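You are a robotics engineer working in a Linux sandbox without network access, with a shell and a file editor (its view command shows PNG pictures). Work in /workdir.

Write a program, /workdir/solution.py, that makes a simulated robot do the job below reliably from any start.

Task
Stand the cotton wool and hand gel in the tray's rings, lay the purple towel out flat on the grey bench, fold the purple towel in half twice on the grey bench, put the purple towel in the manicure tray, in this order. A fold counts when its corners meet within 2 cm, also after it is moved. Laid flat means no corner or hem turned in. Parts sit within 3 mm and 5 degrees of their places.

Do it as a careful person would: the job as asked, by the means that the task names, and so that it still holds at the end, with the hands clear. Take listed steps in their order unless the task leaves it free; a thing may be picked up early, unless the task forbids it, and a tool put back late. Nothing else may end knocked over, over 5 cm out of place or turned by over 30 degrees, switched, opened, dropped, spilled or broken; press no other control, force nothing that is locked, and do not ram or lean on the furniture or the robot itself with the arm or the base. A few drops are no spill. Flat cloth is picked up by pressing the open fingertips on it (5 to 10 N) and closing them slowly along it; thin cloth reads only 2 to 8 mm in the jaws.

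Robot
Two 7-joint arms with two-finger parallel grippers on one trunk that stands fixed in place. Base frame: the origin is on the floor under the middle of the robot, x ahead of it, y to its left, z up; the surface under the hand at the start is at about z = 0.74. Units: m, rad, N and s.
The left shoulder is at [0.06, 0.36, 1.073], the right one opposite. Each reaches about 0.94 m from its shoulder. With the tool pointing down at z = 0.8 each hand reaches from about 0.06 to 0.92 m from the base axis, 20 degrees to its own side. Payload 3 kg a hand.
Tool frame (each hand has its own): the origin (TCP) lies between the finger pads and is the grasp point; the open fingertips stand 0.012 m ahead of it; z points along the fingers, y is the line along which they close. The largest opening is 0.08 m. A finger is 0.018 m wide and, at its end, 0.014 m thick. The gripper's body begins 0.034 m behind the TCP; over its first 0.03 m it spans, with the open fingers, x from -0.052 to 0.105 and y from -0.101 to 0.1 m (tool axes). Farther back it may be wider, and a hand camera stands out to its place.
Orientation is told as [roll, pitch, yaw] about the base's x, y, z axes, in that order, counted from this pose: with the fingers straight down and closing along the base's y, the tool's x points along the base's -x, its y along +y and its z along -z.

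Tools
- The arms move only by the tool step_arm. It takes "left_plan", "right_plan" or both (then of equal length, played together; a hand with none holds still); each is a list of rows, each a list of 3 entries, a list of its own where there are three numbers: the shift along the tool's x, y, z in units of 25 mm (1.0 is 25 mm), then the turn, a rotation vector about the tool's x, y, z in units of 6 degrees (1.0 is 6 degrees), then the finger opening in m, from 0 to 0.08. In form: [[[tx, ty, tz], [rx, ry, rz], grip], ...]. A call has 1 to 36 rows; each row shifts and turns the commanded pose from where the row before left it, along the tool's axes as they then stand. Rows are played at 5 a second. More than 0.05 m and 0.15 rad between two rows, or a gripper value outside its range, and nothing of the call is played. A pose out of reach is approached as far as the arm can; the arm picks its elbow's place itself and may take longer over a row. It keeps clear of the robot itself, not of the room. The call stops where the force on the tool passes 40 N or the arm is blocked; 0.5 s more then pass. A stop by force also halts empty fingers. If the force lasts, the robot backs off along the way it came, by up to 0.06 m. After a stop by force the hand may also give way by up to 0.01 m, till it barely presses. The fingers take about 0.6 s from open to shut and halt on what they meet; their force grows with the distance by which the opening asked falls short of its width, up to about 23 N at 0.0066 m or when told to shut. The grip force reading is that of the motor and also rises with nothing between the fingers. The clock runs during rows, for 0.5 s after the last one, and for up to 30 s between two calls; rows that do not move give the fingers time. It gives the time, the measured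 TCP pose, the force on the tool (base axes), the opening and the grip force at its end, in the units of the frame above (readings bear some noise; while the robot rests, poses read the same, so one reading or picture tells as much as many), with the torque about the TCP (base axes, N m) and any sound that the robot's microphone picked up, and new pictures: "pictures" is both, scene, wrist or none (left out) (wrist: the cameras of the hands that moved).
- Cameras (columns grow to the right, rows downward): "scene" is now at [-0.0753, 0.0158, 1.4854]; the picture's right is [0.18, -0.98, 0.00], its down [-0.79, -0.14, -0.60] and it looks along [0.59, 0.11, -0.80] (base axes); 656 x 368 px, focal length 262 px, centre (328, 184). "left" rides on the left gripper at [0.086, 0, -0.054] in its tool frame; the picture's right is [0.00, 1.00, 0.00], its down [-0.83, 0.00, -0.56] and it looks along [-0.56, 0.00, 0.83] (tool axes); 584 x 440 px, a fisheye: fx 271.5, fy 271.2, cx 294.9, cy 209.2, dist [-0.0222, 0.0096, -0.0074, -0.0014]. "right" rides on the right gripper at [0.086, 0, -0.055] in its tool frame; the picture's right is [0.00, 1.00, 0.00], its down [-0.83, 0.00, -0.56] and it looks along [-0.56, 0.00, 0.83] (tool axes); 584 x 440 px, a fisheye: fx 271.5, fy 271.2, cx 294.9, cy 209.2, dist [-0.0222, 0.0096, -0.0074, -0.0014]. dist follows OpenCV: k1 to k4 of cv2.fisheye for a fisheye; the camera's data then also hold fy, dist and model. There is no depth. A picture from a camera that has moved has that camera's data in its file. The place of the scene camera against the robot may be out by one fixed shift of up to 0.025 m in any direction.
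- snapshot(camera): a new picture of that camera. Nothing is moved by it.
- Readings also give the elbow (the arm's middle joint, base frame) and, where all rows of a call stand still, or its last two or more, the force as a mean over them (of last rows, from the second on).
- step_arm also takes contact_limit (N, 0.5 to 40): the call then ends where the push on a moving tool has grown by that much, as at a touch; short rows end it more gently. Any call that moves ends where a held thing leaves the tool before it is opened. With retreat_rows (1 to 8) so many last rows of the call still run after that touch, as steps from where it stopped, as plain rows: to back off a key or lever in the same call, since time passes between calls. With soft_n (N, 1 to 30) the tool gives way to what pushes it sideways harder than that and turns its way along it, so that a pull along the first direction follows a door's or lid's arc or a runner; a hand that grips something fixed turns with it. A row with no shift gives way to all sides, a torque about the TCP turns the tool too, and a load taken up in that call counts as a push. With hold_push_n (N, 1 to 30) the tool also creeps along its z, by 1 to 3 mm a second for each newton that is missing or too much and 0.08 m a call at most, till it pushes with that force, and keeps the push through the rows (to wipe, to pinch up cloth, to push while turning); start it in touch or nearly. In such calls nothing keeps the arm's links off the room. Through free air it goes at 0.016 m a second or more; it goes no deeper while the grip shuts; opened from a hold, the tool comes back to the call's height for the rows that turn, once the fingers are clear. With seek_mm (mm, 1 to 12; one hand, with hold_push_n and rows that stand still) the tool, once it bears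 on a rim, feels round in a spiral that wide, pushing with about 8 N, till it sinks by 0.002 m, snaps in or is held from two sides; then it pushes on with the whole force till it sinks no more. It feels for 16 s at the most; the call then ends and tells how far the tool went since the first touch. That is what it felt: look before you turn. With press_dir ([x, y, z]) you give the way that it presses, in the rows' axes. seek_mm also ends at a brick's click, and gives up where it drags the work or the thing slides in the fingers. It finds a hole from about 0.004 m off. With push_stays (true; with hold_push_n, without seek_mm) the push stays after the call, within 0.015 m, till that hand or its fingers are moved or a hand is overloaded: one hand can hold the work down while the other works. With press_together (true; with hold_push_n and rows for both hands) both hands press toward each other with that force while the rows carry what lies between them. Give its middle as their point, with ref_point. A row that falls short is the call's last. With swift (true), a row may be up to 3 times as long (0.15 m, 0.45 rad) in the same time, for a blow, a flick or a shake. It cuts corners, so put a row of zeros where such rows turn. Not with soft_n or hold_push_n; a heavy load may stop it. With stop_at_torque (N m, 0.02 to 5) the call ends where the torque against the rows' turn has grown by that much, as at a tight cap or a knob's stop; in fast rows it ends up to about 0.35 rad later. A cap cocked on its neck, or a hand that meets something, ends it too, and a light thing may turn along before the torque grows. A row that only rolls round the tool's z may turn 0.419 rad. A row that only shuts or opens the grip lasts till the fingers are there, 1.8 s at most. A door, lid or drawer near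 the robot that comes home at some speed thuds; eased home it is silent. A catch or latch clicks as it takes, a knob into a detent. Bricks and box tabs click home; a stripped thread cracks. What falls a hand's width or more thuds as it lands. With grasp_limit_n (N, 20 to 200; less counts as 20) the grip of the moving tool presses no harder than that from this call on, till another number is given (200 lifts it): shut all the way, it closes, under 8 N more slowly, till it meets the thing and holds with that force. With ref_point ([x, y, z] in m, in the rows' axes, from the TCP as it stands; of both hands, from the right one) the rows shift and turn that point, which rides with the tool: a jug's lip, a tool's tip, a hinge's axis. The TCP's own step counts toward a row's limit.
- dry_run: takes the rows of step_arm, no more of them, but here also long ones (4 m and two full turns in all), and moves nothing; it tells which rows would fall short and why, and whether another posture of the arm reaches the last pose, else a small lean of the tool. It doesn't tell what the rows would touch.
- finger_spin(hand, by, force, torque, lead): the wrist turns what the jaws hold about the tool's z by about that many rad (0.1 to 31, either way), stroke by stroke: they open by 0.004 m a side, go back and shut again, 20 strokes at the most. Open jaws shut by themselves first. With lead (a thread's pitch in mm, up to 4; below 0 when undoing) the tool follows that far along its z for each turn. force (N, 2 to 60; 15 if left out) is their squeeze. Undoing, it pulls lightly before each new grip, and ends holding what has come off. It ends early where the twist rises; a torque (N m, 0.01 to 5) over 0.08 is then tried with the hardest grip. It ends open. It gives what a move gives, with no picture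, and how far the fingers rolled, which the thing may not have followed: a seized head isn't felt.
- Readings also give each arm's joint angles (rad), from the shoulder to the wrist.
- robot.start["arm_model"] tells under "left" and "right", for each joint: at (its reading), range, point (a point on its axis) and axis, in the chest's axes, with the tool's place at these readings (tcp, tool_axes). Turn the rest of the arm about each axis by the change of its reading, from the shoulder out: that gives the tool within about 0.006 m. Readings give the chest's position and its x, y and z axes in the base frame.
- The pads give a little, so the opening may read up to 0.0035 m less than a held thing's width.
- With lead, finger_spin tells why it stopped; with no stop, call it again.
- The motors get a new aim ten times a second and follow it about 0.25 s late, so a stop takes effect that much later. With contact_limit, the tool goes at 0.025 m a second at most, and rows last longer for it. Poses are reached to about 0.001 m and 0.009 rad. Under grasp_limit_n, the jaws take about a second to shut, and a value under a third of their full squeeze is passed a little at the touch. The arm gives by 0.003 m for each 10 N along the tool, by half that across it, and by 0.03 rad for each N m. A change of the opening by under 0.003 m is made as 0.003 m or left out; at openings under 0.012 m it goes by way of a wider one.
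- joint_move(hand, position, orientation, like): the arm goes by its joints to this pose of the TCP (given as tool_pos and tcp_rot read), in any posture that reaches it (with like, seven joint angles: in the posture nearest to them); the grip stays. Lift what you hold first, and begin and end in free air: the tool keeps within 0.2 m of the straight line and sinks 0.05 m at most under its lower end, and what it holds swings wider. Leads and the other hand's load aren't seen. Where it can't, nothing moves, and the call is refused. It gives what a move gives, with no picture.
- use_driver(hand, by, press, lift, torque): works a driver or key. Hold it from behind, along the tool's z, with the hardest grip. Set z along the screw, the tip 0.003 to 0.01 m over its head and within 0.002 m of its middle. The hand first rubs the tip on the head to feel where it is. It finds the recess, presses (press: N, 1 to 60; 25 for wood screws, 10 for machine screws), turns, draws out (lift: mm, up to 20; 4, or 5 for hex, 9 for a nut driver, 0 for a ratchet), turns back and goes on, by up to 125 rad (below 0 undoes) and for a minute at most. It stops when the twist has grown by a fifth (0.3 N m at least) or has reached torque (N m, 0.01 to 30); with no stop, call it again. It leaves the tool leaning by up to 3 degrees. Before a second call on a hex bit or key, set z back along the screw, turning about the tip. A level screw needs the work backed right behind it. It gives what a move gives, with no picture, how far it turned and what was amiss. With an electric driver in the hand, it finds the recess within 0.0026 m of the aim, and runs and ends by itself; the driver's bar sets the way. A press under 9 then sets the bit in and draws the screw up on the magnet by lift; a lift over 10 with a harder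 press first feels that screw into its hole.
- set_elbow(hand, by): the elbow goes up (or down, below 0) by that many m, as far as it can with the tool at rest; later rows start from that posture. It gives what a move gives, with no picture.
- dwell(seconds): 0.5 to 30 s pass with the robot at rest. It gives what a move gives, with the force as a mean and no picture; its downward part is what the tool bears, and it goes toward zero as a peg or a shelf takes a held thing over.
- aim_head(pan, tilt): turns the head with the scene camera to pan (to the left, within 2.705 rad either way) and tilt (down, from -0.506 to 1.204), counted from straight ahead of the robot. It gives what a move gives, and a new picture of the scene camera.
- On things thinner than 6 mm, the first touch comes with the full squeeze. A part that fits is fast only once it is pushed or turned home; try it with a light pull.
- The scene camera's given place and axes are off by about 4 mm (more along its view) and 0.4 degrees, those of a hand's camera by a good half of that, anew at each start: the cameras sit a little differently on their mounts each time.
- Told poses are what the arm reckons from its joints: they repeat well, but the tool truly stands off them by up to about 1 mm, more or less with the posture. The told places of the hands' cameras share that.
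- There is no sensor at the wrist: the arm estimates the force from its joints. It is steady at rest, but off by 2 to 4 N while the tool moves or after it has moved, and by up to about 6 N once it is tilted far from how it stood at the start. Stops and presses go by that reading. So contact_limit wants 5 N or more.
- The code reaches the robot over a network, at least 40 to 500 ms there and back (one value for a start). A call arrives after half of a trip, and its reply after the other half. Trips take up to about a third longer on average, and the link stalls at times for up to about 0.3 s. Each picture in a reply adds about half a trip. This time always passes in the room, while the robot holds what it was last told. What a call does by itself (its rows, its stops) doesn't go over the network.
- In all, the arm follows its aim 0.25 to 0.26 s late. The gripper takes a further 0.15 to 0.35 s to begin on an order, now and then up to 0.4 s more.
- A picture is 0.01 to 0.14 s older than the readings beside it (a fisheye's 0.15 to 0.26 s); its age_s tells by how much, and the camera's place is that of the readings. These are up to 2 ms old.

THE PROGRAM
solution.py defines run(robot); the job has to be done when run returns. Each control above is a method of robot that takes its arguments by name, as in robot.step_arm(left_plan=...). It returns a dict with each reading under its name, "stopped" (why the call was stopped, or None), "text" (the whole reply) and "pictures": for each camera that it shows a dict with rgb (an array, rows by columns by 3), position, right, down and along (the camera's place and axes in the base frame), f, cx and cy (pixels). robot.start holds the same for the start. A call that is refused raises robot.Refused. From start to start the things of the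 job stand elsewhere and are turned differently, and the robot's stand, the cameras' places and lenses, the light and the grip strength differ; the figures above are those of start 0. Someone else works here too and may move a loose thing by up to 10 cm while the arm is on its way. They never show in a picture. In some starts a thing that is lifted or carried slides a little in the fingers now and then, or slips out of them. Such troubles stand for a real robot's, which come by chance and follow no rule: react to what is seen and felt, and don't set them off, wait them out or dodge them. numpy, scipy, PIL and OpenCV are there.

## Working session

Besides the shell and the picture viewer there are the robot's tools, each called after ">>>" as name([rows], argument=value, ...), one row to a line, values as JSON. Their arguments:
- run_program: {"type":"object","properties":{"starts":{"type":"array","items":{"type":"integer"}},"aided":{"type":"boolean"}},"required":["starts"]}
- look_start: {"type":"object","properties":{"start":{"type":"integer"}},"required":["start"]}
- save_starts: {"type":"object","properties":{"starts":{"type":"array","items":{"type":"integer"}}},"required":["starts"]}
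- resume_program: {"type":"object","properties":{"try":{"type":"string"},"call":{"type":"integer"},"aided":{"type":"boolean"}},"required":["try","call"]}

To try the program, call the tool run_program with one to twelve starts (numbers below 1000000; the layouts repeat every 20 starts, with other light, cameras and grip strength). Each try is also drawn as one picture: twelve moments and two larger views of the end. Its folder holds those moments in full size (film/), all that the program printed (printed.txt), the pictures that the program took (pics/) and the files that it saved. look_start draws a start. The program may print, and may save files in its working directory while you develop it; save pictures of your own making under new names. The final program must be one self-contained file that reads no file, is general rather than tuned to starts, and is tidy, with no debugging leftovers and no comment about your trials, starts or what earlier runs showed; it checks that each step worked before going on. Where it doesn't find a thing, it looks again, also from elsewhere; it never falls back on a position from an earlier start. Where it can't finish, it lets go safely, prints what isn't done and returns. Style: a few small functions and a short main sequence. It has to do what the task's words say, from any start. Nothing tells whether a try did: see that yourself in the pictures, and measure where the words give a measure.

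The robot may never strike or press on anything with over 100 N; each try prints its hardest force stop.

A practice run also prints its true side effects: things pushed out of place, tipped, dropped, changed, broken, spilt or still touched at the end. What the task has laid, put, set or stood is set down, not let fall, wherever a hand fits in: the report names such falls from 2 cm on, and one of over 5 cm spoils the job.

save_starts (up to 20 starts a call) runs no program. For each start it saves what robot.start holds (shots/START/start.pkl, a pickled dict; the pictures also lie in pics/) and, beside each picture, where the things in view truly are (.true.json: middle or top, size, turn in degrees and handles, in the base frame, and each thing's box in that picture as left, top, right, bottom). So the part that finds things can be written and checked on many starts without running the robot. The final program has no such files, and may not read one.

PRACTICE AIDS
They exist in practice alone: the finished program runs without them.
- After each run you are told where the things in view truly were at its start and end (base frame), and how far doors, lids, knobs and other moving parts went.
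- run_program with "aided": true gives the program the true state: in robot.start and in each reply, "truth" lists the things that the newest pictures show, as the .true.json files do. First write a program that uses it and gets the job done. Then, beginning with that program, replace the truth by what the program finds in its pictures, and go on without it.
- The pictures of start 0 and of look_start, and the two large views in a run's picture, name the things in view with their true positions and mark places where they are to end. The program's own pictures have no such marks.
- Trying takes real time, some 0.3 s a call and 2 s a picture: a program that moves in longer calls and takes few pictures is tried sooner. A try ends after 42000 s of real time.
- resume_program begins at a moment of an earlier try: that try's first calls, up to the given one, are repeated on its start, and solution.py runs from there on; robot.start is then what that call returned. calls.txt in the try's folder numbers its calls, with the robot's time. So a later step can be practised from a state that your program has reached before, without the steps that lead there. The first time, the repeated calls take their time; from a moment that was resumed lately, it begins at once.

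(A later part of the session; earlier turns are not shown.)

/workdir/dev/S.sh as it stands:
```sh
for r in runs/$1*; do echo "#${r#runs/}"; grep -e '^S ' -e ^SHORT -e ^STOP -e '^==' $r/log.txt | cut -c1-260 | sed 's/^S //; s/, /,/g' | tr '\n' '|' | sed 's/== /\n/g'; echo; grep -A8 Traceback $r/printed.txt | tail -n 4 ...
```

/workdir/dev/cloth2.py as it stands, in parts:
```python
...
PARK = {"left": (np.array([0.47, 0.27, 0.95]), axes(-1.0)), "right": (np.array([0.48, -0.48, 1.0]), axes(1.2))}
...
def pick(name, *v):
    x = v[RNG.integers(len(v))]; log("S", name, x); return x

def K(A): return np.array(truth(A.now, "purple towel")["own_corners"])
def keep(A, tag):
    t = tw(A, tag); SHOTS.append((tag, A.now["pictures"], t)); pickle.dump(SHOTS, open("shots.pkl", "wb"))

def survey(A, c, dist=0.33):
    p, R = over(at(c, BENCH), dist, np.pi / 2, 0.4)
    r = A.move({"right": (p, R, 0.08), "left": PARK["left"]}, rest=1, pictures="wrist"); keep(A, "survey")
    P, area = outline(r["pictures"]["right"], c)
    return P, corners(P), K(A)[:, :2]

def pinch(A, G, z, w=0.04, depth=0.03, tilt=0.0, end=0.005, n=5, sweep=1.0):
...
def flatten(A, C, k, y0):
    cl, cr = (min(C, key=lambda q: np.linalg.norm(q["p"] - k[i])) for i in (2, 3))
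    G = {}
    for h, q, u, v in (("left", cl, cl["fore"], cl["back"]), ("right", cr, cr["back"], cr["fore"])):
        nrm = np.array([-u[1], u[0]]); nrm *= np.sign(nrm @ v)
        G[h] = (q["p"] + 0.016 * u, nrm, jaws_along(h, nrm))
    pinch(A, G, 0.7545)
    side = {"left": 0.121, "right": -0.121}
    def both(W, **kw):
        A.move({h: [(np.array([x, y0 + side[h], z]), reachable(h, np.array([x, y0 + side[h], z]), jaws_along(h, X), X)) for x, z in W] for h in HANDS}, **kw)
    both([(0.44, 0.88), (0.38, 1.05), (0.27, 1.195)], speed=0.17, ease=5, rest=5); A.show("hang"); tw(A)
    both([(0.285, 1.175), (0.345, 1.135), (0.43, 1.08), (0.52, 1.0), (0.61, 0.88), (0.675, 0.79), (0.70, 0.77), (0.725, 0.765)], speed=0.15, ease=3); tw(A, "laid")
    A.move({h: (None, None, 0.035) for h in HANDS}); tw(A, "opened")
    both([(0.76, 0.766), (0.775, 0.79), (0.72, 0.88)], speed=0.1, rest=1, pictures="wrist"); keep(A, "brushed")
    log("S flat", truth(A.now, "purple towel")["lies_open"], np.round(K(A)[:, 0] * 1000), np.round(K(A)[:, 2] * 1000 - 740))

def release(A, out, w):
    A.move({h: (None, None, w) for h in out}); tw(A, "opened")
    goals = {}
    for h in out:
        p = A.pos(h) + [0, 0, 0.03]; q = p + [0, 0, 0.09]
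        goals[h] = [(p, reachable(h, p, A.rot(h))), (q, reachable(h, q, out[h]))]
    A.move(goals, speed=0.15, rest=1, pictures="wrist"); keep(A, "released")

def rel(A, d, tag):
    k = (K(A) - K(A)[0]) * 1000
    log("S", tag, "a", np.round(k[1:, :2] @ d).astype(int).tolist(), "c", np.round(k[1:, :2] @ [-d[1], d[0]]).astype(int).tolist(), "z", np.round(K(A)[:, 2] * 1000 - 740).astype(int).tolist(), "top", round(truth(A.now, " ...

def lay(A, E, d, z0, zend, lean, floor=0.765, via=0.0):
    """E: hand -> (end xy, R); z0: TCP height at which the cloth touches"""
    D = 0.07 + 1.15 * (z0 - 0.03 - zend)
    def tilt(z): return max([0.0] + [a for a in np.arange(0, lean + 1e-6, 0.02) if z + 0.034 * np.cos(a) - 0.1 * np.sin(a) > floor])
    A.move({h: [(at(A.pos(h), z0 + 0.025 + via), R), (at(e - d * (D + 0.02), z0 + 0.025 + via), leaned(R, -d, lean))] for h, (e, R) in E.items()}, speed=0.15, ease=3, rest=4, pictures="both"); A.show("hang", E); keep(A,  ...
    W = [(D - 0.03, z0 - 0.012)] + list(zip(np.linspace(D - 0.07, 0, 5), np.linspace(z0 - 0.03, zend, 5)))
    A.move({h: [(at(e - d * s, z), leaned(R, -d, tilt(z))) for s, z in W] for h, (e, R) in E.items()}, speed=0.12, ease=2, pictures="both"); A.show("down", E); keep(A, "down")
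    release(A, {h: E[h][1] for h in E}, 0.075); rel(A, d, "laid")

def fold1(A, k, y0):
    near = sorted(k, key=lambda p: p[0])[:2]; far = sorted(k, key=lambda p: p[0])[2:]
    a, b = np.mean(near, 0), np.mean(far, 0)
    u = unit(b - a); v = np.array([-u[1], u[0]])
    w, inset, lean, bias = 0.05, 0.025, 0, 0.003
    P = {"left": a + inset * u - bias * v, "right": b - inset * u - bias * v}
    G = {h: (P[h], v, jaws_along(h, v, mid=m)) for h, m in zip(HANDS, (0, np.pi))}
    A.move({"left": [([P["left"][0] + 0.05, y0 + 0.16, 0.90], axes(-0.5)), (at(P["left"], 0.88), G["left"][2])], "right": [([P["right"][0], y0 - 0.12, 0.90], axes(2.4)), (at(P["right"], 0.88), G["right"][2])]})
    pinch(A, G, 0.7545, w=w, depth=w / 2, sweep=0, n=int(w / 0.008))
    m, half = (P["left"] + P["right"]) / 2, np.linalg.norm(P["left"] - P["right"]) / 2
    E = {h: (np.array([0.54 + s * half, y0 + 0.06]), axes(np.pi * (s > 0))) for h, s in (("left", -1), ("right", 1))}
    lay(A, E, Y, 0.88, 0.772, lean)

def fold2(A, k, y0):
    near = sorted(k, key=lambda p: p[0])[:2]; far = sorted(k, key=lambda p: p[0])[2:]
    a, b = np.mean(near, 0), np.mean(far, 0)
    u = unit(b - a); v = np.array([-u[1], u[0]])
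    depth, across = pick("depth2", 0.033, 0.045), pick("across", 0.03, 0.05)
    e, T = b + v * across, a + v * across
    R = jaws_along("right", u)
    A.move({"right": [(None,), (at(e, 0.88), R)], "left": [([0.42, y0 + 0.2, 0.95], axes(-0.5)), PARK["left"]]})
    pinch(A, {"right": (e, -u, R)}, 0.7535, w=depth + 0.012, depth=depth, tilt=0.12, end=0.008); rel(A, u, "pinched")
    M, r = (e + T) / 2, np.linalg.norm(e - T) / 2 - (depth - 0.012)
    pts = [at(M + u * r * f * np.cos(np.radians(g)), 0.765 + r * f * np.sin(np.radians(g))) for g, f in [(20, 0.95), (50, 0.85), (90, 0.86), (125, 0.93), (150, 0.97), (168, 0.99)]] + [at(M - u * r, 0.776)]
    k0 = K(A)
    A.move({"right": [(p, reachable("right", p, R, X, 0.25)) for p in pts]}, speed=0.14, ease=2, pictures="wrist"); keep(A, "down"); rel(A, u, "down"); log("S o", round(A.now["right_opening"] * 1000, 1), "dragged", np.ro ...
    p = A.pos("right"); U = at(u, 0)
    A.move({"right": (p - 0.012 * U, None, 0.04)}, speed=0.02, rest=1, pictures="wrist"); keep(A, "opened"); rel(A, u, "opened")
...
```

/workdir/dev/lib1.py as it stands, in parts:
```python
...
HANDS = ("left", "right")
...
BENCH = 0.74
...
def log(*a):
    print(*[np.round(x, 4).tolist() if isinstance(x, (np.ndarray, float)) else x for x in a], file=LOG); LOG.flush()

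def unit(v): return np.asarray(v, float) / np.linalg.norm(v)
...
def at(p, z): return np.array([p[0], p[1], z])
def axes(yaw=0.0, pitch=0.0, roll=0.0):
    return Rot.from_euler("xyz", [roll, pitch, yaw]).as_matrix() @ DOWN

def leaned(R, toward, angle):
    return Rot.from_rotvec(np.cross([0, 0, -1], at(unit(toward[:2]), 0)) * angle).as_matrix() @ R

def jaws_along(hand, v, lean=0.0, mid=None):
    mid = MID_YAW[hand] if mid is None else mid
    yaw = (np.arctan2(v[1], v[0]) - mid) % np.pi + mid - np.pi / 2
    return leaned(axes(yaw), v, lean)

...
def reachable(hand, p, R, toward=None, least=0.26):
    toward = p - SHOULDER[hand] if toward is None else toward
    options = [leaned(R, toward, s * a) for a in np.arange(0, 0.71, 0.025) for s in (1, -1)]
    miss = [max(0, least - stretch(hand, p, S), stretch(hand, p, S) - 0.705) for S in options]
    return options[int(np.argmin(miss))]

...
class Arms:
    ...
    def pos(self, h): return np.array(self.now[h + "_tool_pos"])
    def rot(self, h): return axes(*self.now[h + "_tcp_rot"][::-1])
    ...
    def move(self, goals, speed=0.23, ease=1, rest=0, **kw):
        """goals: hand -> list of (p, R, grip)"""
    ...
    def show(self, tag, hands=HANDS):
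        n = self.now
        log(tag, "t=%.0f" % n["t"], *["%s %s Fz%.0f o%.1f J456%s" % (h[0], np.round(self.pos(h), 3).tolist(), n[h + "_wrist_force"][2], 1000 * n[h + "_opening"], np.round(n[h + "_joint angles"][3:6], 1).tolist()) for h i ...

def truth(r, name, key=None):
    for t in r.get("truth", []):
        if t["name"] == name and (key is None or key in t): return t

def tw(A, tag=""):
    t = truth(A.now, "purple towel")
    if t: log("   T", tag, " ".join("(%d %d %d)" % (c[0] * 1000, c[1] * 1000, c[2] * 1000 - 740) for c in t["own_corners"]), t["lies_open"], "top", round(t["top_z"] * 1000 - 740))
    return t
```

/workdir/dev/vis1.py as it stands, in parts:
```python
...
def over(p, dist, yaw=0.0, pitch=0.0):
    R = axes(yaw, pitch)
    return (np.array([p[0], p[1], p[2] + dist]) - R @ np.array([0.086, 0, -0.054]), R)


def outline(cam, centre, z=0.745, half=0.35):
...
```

```bash
cd /workdir
python3 - <<'E'
s=open('dev/cloth2.py').read()
a=s.index('def release')
s=s[:a]+'''def rel(A, d, tag):
    k = (K(A) - K(A)[0]) * 1000
    far = max(np.linalg.norm(a[:2] - b[:2]) for a in k for b in k)
    log("S", tag, "a", np.round(k[1:, :2] @ d).astype(int).tolist(), "c", np.round(k[1:, :2] @ [-d[1], d[0]]).astype(int).tolist(), "z", np.round(K(A)[:, 2] * 1000 - 740).astype(int).tolist(), "top", round(truth(A.now, "purple towel")["top_z"] * 1000 - 740), *(["MAX", round(far)] if far < 150 else []))

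def lay(A, E, d, z0, zend, via=0.0, drag=0.07, w=0.05):
    """E: hand -> (end xy, R); z0: TCP height at which the cloth touches"""
    D = drag + 1.15 * (z0 - 0.03 - zend)
    A.move({h: [(at(A.pos(h), z0 + 0.015 + via),), (at(e - d * (D + 0.01), z0 + 0.015 + via), R)] for h, (e, R) in E.items()}, speed=0.15, ease=3, rest=4, pictures="both"); A.show("hang", E); keep(A, "hang"); rel(A, d, "hang")
    W = [(D - 0.03, z0 - 0.012), (D - drag, z0 - 0.03), (0, zend)]
    A.move({h: [(at(e - d * s, z),) for s, z in W] for h, (e, R) in E.items()}, speed=0.12, ease=2, pictures="both"); A.show("down", E); keep(A, "down")
    release(A, E, d, w)

def release(A, E, d, w):
    A.move({h: (A.pos(h) + at(d * 0.012, 0), None, w) for h in E}, speed=0.02); tw(A, "opened")
    goals = {}
    for h in E:
        p = A.pos(h) + at(d * 0.015, 0.003); q = p + [0, 0, 0.11]
        goals[h] = [(p,), (p + [0, 0, 0.03],), (q, reachable(h, q, A.rot(h)))]
    A.move(goals, speed=0.12, rest=1, pictures="wrist"); keep(A, "released"); rel(A, d, "laid")

def fold1(A, k, y0, cx):
    near = sorted(k, key=lambda p: p[0])[:2]; far = sorted(k, key=lambda p: p[0])[2:]
    a, b = np.mean(near, 0), np.mean(far, 0)
    u = unit(b - a); v = np.array([-u[1], u[0]])
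    w, half, bias = 0.045, 0.1375 - 0.022, pick("bias1", 0.004, 0.008)
    side = {"left": half, "right": -half}
    G = {h: ((a + b) / 2 - bias * u + side[h] * v, u, jaws_along(h, u)) for h in HANDS}
    pinch(A, G, 0.754, w=w, depth=w / 2, sweep=0, n=5)
    lay(A, {h: (np.array([cx + 0.10, y0 + side[h]]), jaws_along(h, X)) for h in HANDS}, X, 0.96, 0.772, drag=0.05, w=0.04)

def fold2(A, k, y0, cx):
    left = sorted(k, key=lambda p: p[1])[2:]; right = sorted(k, key=lambda p: p[1])[:2]
    a, b = np.mean(right, 0), np.mean(left, 0)
    v = unit(b - a); u = np.array([v[1], -v[0]])
    w, bias = pick("w2", 0.055, 0.07), pick("bias2", 0.004, 0.009)
    m = (a + b) / 2 - bias * v
    P = {"left": m + 0.025 * u, "right": m + 0.185 * u}
    def R(h, v): return leaned(jaws_along(h, v, mid=np.pi * (h == "right")), np.array([v[1], -v[0]]), 0.17 if h == "left" else -0.17)
    A.move({"left": [([P["left"][0] - 0.03, y0 + 0.16, 0.90], axes(-0.5)), (at(P["left"], 0.86), R("left", v))], "right": [([P["right"][0] + 0.05, y0 - 0.12, 0.90], axes(2.4)), (at(P["right"], 0.86), R("right", v))]})
    A.show("over")
    pinch(A, {h: (P[h], v, R(h, v)) for h in HANDS}, 0.7595, w=w, depth=w / 2, sweep=0, n=6)
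    lay(A, {h: (np.array([cx + s * 0.08, y0 + 0.075]), R(h, Y)) for h, s in (("left", -1), ("right", 1))}, Y, 0.87, 0.785, drag=0.06)

def transfer(A, comp, y0, cx):
    c = np.array([cx, y0 + 0.02])
    p, R = over(at(c, BENCH), 0.24, 0, 0.3)
    r = A.move({"left": [(None,), (p, R)], "right": [([cx + 0.12, y0 - 0.15, 0.97], axes(2.4)), PARK["right"]]}, rest=1, pictures="wrist"); keep(A, "survey")
    P, area = outline(r["pictures"]["left"], c, z=0.756, half=0.18)
    mid = (P[:, 0].min() + P[:, 0].max()) / 2
    e = np.array([mid, P[np.abs(P[:, 0] - mid) < 0.02, 1].max()]); log("crease", e, P.min(0), P.max(0))
    depth, tilt = 0.045, 0.22
    pinch(A, {"left": (e, -Y, axes(0))}, 0.753, w=depth + 0.012, depth=depth, tilt=tilt, end=0.01, n=6); rel(A, Y, "pinched")
    d = np.array([np.cos(np.radians(comp["yaw"])), np.sin(np.radians(comp["yaw"]))]); d *= np.sign(d[1])
    R = axes(np.arctan2(d[1], d[0]) - np.pi / 2); end = np.array(comp["top"][:2]) + d * 0.04
    if pick("mode", "air", "drag") == "air":
        A.move({"left": (at(A.pos("left") - [0, 0.03, 0], 0.89), axes(0))}, speed=0.12)
        lay(A, {"left": (end, R)}, d, 0.862, 0.789, via=0.025, drag=0.03, w=0.06)
    else:
        A.move({"left": [(A.pos("left") + [0, 0, 0.045], axes(0)), (at(end - 0.10 * d, 0.812), R), (at(end, 0.805),), (at(end, 0.789),)]}, speed=0.1, ease=2, pictures="both"); keep(A, "down"); rel(A, d, "down")
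        release(A, ["left"], d, 0.06)
    p, R = over(at(comp["top"], BENCH), 0.25, 0, 0.3)
    A.move({"left": (p, R)}, rest=1, pictures="wrist"); keep(A, "survey")
'''
s=s.replace('''log("S flat", truth(A.now, "purple towel")["lies_open"], np.round(K(A)[:, 0] * 1000), np.round(K(A)[:, 2] * 1000 - 740))''','''log("S flat", truth(A.now, "purple towel")["lies_open"])''')
open('dev/cloth3.py','w').write(s)
E
cat > dev/e10.py <<'E'
def run(robot):
    A = Arms(robot); t0 = time.time()
    c = np.array(tw(A)["centre"]); y0 = truth(A.now, "grey bench")["top"][1] + 0.31 - 0.115
    comp = truth(A.now, "manicure tray", "top"); cx = max(comp["top"][0], 0.46)
    try:
        P, C, k = survey(A, c + [-0.03, -0.04, 0], 0.28)
        flatten(A, C, k, y0); log("== fold1")
        fold1(A, K(A)[:, :2], y0, cx); log("== fold2")
        fold2(A, K(A)[:, :2], y0, cx); log("== transfer")
        transfer(A, comp, y0, cx)
    except Short: pass
    log("wall", time.time() - t0)
E
cat dev/lib1.py dev/vis1.py dev/cloth3.py dev/e10.py > solution.py; python3 -c "import ast;ast.parse(open('solution.py').read())"; which gcc cc g++ clang
```

```text
which: no gcc in (/usr/local/sbin:/usr/local/bin:/usr/sbin:/usr/bin:/sbin:/bin)
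which: no cc in (/usr/local/sbin:/usr/local/bin:/usr/sbin:/usr/bin:/sbin:/bin)
which: no g++ in (/usr/local/sbin:/usr/local/bin:/usr/sbin:/usr/bin:/sbin:/bin)
which: no clang in (/usr/local/sbin:/usr/local/bin:/usr/sbin:/usr/bin:/sbin:/bin)
```

>>> run_program(starts=[101,104,106,109,112], aided=true)

```text
start 101: the program ran to its end; ended at 64 s after 20 calls; force stops 0; side effects: mt towel is still touched; picture: runs/015_start101/film.png
truly, at the start (base frame, m): manicure tray middle [0.558, 0.272, 0.75], turned -90.0 degrees; cotton wool jar middle [0.533, 0.51, 0.774], turned -100.0 degrees; hand gel bottle middle [0.43, 0.478, 0.784], turned -105.0 degrees; purple towel middle [0.51, -0.133, 0.76], its own corners [[0.564, -0.098, 0.743], [0.498, -0.03, 0.743], [0.402, -0.053, 0.745], [0.455, -0.313, 0.753]], 35% lying open; grey bench top [0.647, -0.31, 0.74], turned 90.0 degrees; manicure tray top [0.559, 0.228, 0.744], turned 90.0 degrees; yellow powder jar middle [0.611, -0.39, 0.761], turned -90.0 degrees; black powder jar middle [0.546, -0.39, 0.761], turned -90.0 degrees; green lacquer bottle middle [0.676, -0.39, 0.774], turned -90.0 degrees; red lacquer bottle middle [0.741, -0.39, 0.774], turned -90.0 degrees; beige powder jar middle [0.611, -0.455, 0.761], turned -90.0 degrees; purple powder jar middle [0.546, -0.455, 0.761], turned -90.0 degrees; orange lacquer bottle middle [0.676, -0.455, 0.774], turned -90.0 degrees; blue lacquer bottle middle [0.741, -0.455, 0.774], turned -90.0 degrees; stepped side middle [0.639, -0.519, 0.801], turned -90.0 degrees; stepped side middle [0.639, -0.571, 0.801], turned -90.0 degrees
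truly, at the end (base frame, m): manicure tray middle [0.558, 0.272, 0.75], turned -90.0 degrees; cotton wool jar middle [0.533, 0.51, 0.774], turned -100.0 degrees; hand gel bottle middle [0.43, 0.478, 0.784], turned -105.0 degrees; purple towel middle [0.57, -0.126, 0.812], its own corners [[0.485, -0.16, 0.766], [0.484, -0.06, 0.751], [0.521, -0.069, 0.743], [0.467, -0.138, 0.758]], 16% lying open; grey bench top [0.647, -0.31, 0.74], turned 90.0 degrees; manicure tray top [0.559, 0.228, 0.744], turned 90.0 degrees; green lacquer bottle middle [0.676, -0.39, 0.774], turned -90.0 degrees; yellow powder jar middle [0.611, -0.39, 0.761], turned -90.0 degrees; red lacquer bottle middle [0.741, -0.39, 0.774], turned -90.0 degrees; black powder jar middle [0.546, -0.39, 0.761], turned -90.0 degrees; orange lacquer bottle middle [0.676, -0.455, 0.774], turned -90.0 degrees; beige powder jar middle [0.611, -0.455, 0.761], turned -90.0 degrees; blue lacquer bottle middle [0.741, -0.455, 0.774], turned -90.0 degrees; purple powder jar middle [0.546, -0.455, 0.761], turned -90.0 degrees; stepped side middle [0.639, -0.519, 0.801], turned -90.0 degrees; rack nut middle [0.771, -0.52, 0.746], turned -90.0 degrees

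start 104: the program ran to its end; ended at 90 s after 33 calls; force stops 0; side effects: none; picture: runs/015_start104/film.png
truly, at the start (base frame, m): manicure tray middle [0.477, 0.251, 0.75], turned -93.0 degrees; cotton wool jar middle [0.539, 0.506, 0.774], turned -76.0 degrees; hand gel bottle middle [0.425, 0.469, 0.784], turned -102.0 degrees; purple towel middle [0.506, -0.053, 0.761], its own corners [[0.56, -0.017, 0.743], [0.492, 0.046, 0.743], [0.395, 0.026, 0.748], [0.457, -0.232, 0.75]], 33% lying open; grey bench top [0.647, -0.31, 0.74], turned 90.0 degrees; manicure tray top [0.475, 0.207, 0.744], turned 87.0 degrees; black powder jar middle [0.546, -0.39, 0.761], turned -90.0 degrees; yellow powder jar middle [0.611, -0.39, 0.761], turned -90.0 degrees; green lacquer bottle middle [0.676, -0.39, 0.774], turned -90.0 degrees; red lacquer bottle middle [0.741, -0.39, 0.774], turned -90.0 degrees
truly, at the end (base frame, m): manicure tray middle [0.477, 0.251, 0.75], turned -93.0 degrees; cotton wool jar middle [0.539, 0.506, 0.774], turned -76.0 degrees; hand gel bottle middle [0.425, 0.469, 0.784], turned -102.0 degrees; purple towel middle [0.477, 0.225, 0.761], its own corners [[0.377, 0.163, 0.756], [0.396, 0.239, 0.747], [0.391, 0.19, 0.747], [0.381, 0.164, 0.751]], 24% lying open; grey bench top [0.647, -0.31, 0.74], turned 90.0 degrees; manicure tray top [0.475, 0.207, 0.744], turned 87.0 degrees; purple powder jar middle [0.546, -0.455, 0.761], turned -90.0 degrees; black powder jar middle [0.546, -0.39, 0.761], turned -90.0 degrees; beige powder jar middle [0.611, -0.455, 0.761], turned -90.0 degrees; stepped side middle [0.639, -0.519, 0.801], turned -90.0 degrees; yellow powder jar middle [0.611, -0.39, 0.761], turned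 -90.0 degrees; stepped side middle [0.639, -0.571, 0.801], turned -90.0 degrees; slotted block middle [0.639, -0.545, 0.748], turned -90.0 degrees; orange lacquer bottle middle [0.676, -0.455, 0.774], turned -90.0 degrees; silver glitter pot middle [0.551, -0.665, 0.753], turned -90.0 degrees; green lacquer bottle middle [0.676, -0.39, 0.774], turned -90.0 degrees

start 106: the program ran to its end; ended at 51 s after 16 calls; force stops 0; side effects: none; picture: runs/015_start106/film.png
truly, at the start (base frame, m): manicure tray middle [0.557, 0.162, 0.75], turned -89.0 degrees; cotton wool jar middle [0.534, 0.402, 0.774], turned -88.0 degrees; hand gel bottle middle [0.409, 0.374, 0.784], turned -86.0 degrees; purple towel middle [0.527, -0.268, 0.761], its own corners [[0.584, -0.23, 0.743], [0.516, -0.168, 0.743], [0.412, -0.191, 0.761], [0.474, -0.444, 0.753]], 33% lying open; grey bench top [0.647, -0.41, 0.74], turned 90.0 degrees; manicure tray top [0.557, 0.119, 0.744], turned 91.0 degrees; black powder jar middle [0.546, -0.49, 0.761], turned -90.0 degrees; yellow powder jar middle [0.611, -0.49, 0.761], turned -90.0 degrees; green lacquer bottle middle [0.676, -0.49, 0.774], turned -90.0 degrees; purple powder jar middle [0.546, -0.555, 0.761], turned -90.0 degrees; beige powder jar middle [0.611, -0.555, 0.761], turned -90.0 degrees
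truly, at the end (base frame, m): manicure tray middle [0.557, 0.162, 0.75], turned -89.0 degrees; cotton wool jar middle [0.534, 0.402, 0.774], turned -88.0 degrees; hand gel bottle middle [0.409, 0.374, 0.784], turned -86.0 degrees; purple towel middle [0.57, -0.217, 0.747], its own corners [[0.472, -0.351, 0.749], [0.48, -0.073, 0.758], [0.485, -0.083, 0.743], [0.497, -0.36, 0.743]], 48% lying open; grey bench top [0.647, -0.41, 0.74], turned 90.0 degrees; manicure tray top [0.557, 0.119, 0.744], turned 91.0 degrees; green lacquer bottle middle [0.676, -0.49, 0.774], turned -90.0 degrees; red lacquer bottle middle [0.741, -0.49, 0.774], turned -90.0 degrees; yellow powder jar middle [0.611, -0.49, 0.761], turned -90.0 degrees; black powder jar middle [0.546, -0.49, 0.761], turned -90.0 degrees; orange lacquer bottle middle [0.676, -0.555, 0.774], turned -90.0 degrees; blue lacquer bottle middle [0.741, -0.555, 0.774], turned -90.0 degrees; beige powder jar middle [0.611, -0.555, 0.761], turned -90.0 degrees; purple powder jar middle [0.546, -0.555, 0.761], turned -90.0 degrees; stepped side middle [0.639, -0.619, 0.801], turned -90.0 degrees; rack nut middle [0.771, -0.62, 0.746], turned -90.0 degrees

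start 109: the program ran to its end; ended at 89 s after 31 calls; force stops 0; side effects: none; picture: runs/015_start109/film.png
truly, at the start (base frame, m): manicure tray middle [0.438, 0.242, 0.75], turned -93.0 degrees; cotton wool jar middle [0.509, 0.446, 0.774], turned -94.0 degrees; hand gel bottle middle [0.418, 0.471, 0.784], turned -61.0 degrees; purple towel middle [0.476, -0.068, 0.761], its own corners [[0.529, -0.029, 0.743], [0.46, 0.031, 0.743], [0.362, 0.008, 0.746], [0.431, -0.247, 0.751]], 33% lying open; grey bench top [0.647, -0.31, 0.74], turned 90.0 degrees; manicure tray top [0.436, 0.199, 0.744], turned 87.0 degrees; black powder jar middle [0.546, -0.39, 0.761], turned -90.0 degrees; yellow powder jar middle [0.611, -0.39, 0.761], turned -90.0 degrees; green lacquer bottle middle [0.676, -0.39, 0.774], turned -90.0 degrees; red lacquer bottle middle [0.741, -0.39, 0.774], turned -90.0 degrees; purple powder jar middle [0.546, -0.455, 0.761], turned -90.0 degrees; beige powder jar middle [0.611, -0.455, 0.761], turned -90.0 degrees; orange lacquer bottle middle [0.676, -0.455, 0.774], turned -90.0 degrees
truly, at the end (base frame, m): manicure tray middle [0.438, 0.242, 0.75], turned -93.0 degrees; cotton wool jar middle [0.509, 0.446, 0.774], turned -94.0 degrees; hand gel bottle middle [0.418, 0.471, 0.784], turned -61.0 degrees; purple towel middle [0.438, 0.198, 0.757], its own corners [[0.32, 0.181, 0.766], [0.328, 0.158, 0.747], [0.366, 0.095, 0.766], [0.365, 0.093, 0.776]], 29% lying open; grey bench top [0.647, -0.31, 0.74], turned 90.0 degrees; manicure tray top [0.436, 0.199, 0.744], turned 87.0 degrees; purple powder jar middle [0.546, -0.455, 0.761], turned -90.0 degrees; black powder jar middle [0.546, -0.39,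 0.761], turned -90.0 degrees; beige powder jar middle [0.611, -0.455, 0.761], turned -90.0 degrees; stepped side middle [0.639, -0.519, 0.801], turned -90.0 degrees; yellow powder jar middle [0.611, -0.39, 0.761], turned -90.0 degrees; stepped side middle [0.639, -0.571, 0.801], turned -90.0 degrees; slotted block middle [0.639, -0.545, 0.748], turned -90.0 degrees; orange lacquer bottle middle [0.676, -0.455, 0.774], turned -90.0 degrees; silver glitter pot middle [0.551, -0.665, 0.753], turned -90.0 degrees; green lacquer bottle middle [0.676, -0.39, 0.774], turned -90.0 degrees

start 112: the program ran to its end; ended at 87 s after 33 calls; force stops 0; side effects: none; picture: runs/015_start112/film.png
truly, at the start (base frame, m): manicure tray middle [0.466, 0.263, 0.75], turned -83.0 degrees; cotton wool jar middle [0.491, 0.48, 0.774], turned -67.0 degrees; hand gel bottle middle [0.403, 0.467, 0.784], turned -74.0 degrees; purple towel middle [0.503, -0.045, 0.762], its own corners [[0.567, -0.014, 0.743], [0.517, 0.06, 0.743], [0.391, 0.034, 0.75], [0.421, -0.201, 0.753]], 31% lying open; grey bench top [0.647, -0.31, 0.74], turned 90.0 degrees; manicure tray top [0.471, 0.22, 0.744], turned 97.0 degrees; black powder jar middle [0.546, -0.39, 0.761], turned -90.0 degrees; yellow powder jar middle [0.611, -0.39, 0.761], turned -90.0 degrees; green lacquer bottle middle [0.676, -0.39, 0.774], turned -90.0 degrees; purple powder jar middle [0.546, -0.455, 0.761], turned -90.0 degrees; beige powder jar middle [0.611, -0.455, 0.761], turned -90.0 degrees; red lacquer bottle middle [0.741, -0.39, 0.774], turned -90.0 degrees; orange lacquer bottle middle [0.676, -0.455, 0.774], turned -90.0 degrees
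truly, at the end (base frame, m): manicure tray middle [0.466, 0.263, 0.75], turned -83.0 degrees; cotton wool jar middle [0.491, 0.48, 0.774], turned -67.0 degrees; hand gel bottle middle [0.403, 0.467, 0.784], turned -74.0 degrees; purple towel middle [0.465, 0.234, 0.764], its own corners [[0.37, 0.189, 0.747], [0.419, 0.234, 0.747], [0.37, 0.218, 0.747], [0.376, 0.206, 0.747]], 23% lying open; grey bench top [0.647, -0.31, 0.74], turned 90.0 degrees; manicure tray top [0.471, 0.22, 0.744], turned 97.0 degrees; purple powder jar middle [0.546, -0.455, 0.761], turned -90.0 degrees; black powder jar middle [0.546, -0.39, 0.761], turned -90.0 degrees; beige powder jar middle [0.611, -0.455, 0.761], turned -90.0 degrees; stepped side middle [0.639, -0.519, 0.801], turned -90.0 degrees; yellow powder jar middle [0.611, -0.39, 0.761], turned -90.0 degrees; stepped side middle [0.639, -0.571, 0.801], turned -90.0 degrees; slotted block middle [0.639, -0.545, 0.748], turned -90.0 degrees; orange lacquer bottle middle [0.676, -0.455, 0.774], turned -90.0 degrees; silver glitter pot middle [0.551, -0.665, 0.753], turned -90.0 degrees; green lacquer bottle middle [0.676, -0.39, 0.774], turned -90.0 degrees
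```

```bash
cd /workdir; sh dev/S.sh 015
```

```text
#015_start101
pinch F [7,4] o [3.6,4.5] dt 2.5|flat 1.0|
fold1|bias1 0.008|pinch F [4,8] o [5.3,5.3] dt 8.4|hang a [-4,15,22] c [275,277,0] z [27,34,3,3] top 232|laid a [9,48,5] c [275,272,-1] z [18,10,3,3] top 25|
fold2|w2 0.055|bias2 0.009|pinch F [6,1] o [9.5,7.2] dt 8.8|SHORT 0.0615 ['left hand out of reach,approached as far as the arm can: row 6 (row 6: the arm would meet the other arm; short by 0.015 m and 0.0 rad)'] [[0.841,0.565,-0.007,1.861,-0.201,0.604,0.901],[-0.136,0.675,0.545,1.672,-0.298,1.049,-2.555]]|
#015_start104
pinch F [6,5] o [2.6,4.6] dt 2.4|flat 1.0|
fold1|bias1 0.004|pinch F [7,5] o [3.8,4.8] dt 7.1|hang a [-10,-2,14] c [275,276,3] z [15,17,14,16] top 232|laid a [4,11,10] c [278,279,2] z [11,9,3,6] top 29|
fold2|w2 0.055|bias2 0.009|pinch F [5,2] o [9.1,9.4] dt 4.1|hang a [49,58,8] c [-10,-18,-10] z [29,12,3,24] top 149 MAX 61|laid a [40,50,1] c [-8,-15,-8] z [19,4,3,15] top 39 MAX 52|
transfer|pinch F [1] o [9.1] dt 2.3|pinched a [40,49,1] c [-10,-18,-8] z [18,4,3,14] top 44 MAX 52|mode air|hang a [48,27,6] c [6,-6,-3] z [48,23,11,43] top 184 MAX 48|laid a [77,28,1] c [-15,-13,-4] z [16,7,7,11] top 60 MAX 78|
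#015_start106
pinch F [6,4] o [2.7,4.0] dt 1.9|flat 1.0|
fold1|bias1 0.008|pinch F [7,6] o [5.3,4.3] dt 8.0|hang a [-11,28,16] c [275,266,-11] z [27,31,3,16] top 230|laid a [8,13,25] c [278,268,-9] z [9,18,3,3] top 19|
fold2|w2 0.055|bias2 0.004|SHORT 0.0327 ['left hand out of reach,approached as far as the arm can: row 13 (row 13: the arm would meet the other arm; short by 0.004 m and 0.017 rad)'] [[0.995,0.681,-0.099,1.644,-0.065,0.733,0.88],[0.326,0.571,-0.157,1.787,0.145,0.932,-2.927|
#015_start109
pinch F [4,3] o [6.5,4.6] dt 2.1|flat 1.0|
fold1|bias1 0.008|pinch F [5,4] o [6.2,4.2] dt 4.3|hang a [-19,-1,26] c [270,286,10] z [30,31,12,3] top 230|laid a [-3,-15,-25] c [276,288,9] z [10,10,3,5] top 32|
fold2|w2 0.055|bias2 0.004|pinch F [3,1] o [6.2,8.8] dt 9.4|hang a [75,138,24] c [8,-40,-21] z [16,19,3,6] top 149 MAX 144|laid a [33,82,-52] c [-11,-63,-34] z [46,3,3,6] top 47 MAX 137|
transfer|pinch F [2] o [10.4] dt 2.7|pinched a [21,62,-69] c [-10,-64,-31] z [52,3,2,6] top 52 MAX 135|mode drag|down a [-22,-83,-86] c [-10,-50,-50] z [26,7,26,36] top 58 MAX 99|laid a [-23,-83,-86] c [-9,-50,-50] z [26,7,26,36] top 39 MAX 99|
#015_start112
pinch F [3,4] o [4.2,4.6] dt 2.0|flat 0.99|
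fold1|bias1 0.004|pinch F [2,4] o [4.0,4.2] dt 4.1|hang a [-12,17,21] c [274,277,-2] z [16,17,14,19] top 233|laid a [10,44,32] c [276,277,0] z [5,3,3,3] top 20|
fold2|w2 0.07|bias2 0.004|pinch F [5,3] o [13.8,9.7] dt 4.4|hang a [40,11,17] c [-2,-20,-11] z [29,17,7,24] top 152 MAX 40|laid a [28,7,9] c [5,-8,0] z [32,3,20,23] top 38 MAX 28|
transfer|pinch F [1] o [13.7] dt 2.3|pinched a [27,4,8] c [2,-9,-1] z [31,3,20,23] top 40 MAX 27|mode air|hang a [54,24,12] c [-62,-11,-8] z [51,25,32,46] top 176 MAX 82|laid a [39,29,16] c [-54,-4,-8] z [7,7,7,7] top 65 MAX 67|
```

```bash
cd /workdir; ls; ls dev
```

```text
dev
pics
runs
shots
solution.py
start0
S.sh
cloth1.py
cloth2.py
cloth3.py
crop.py
e1.py
e10.py
e2.py
e3.py
e4.py
e5.py
e6.py
e7.py
e8.py
e9.py
lib0.py
lib1.py
m0.png
m1.png
m2.png
m3.png
mont.py
sh.py
shots.py
t1.py
t2.py
v.png
v2.png
vis0.py
vis1.py
```

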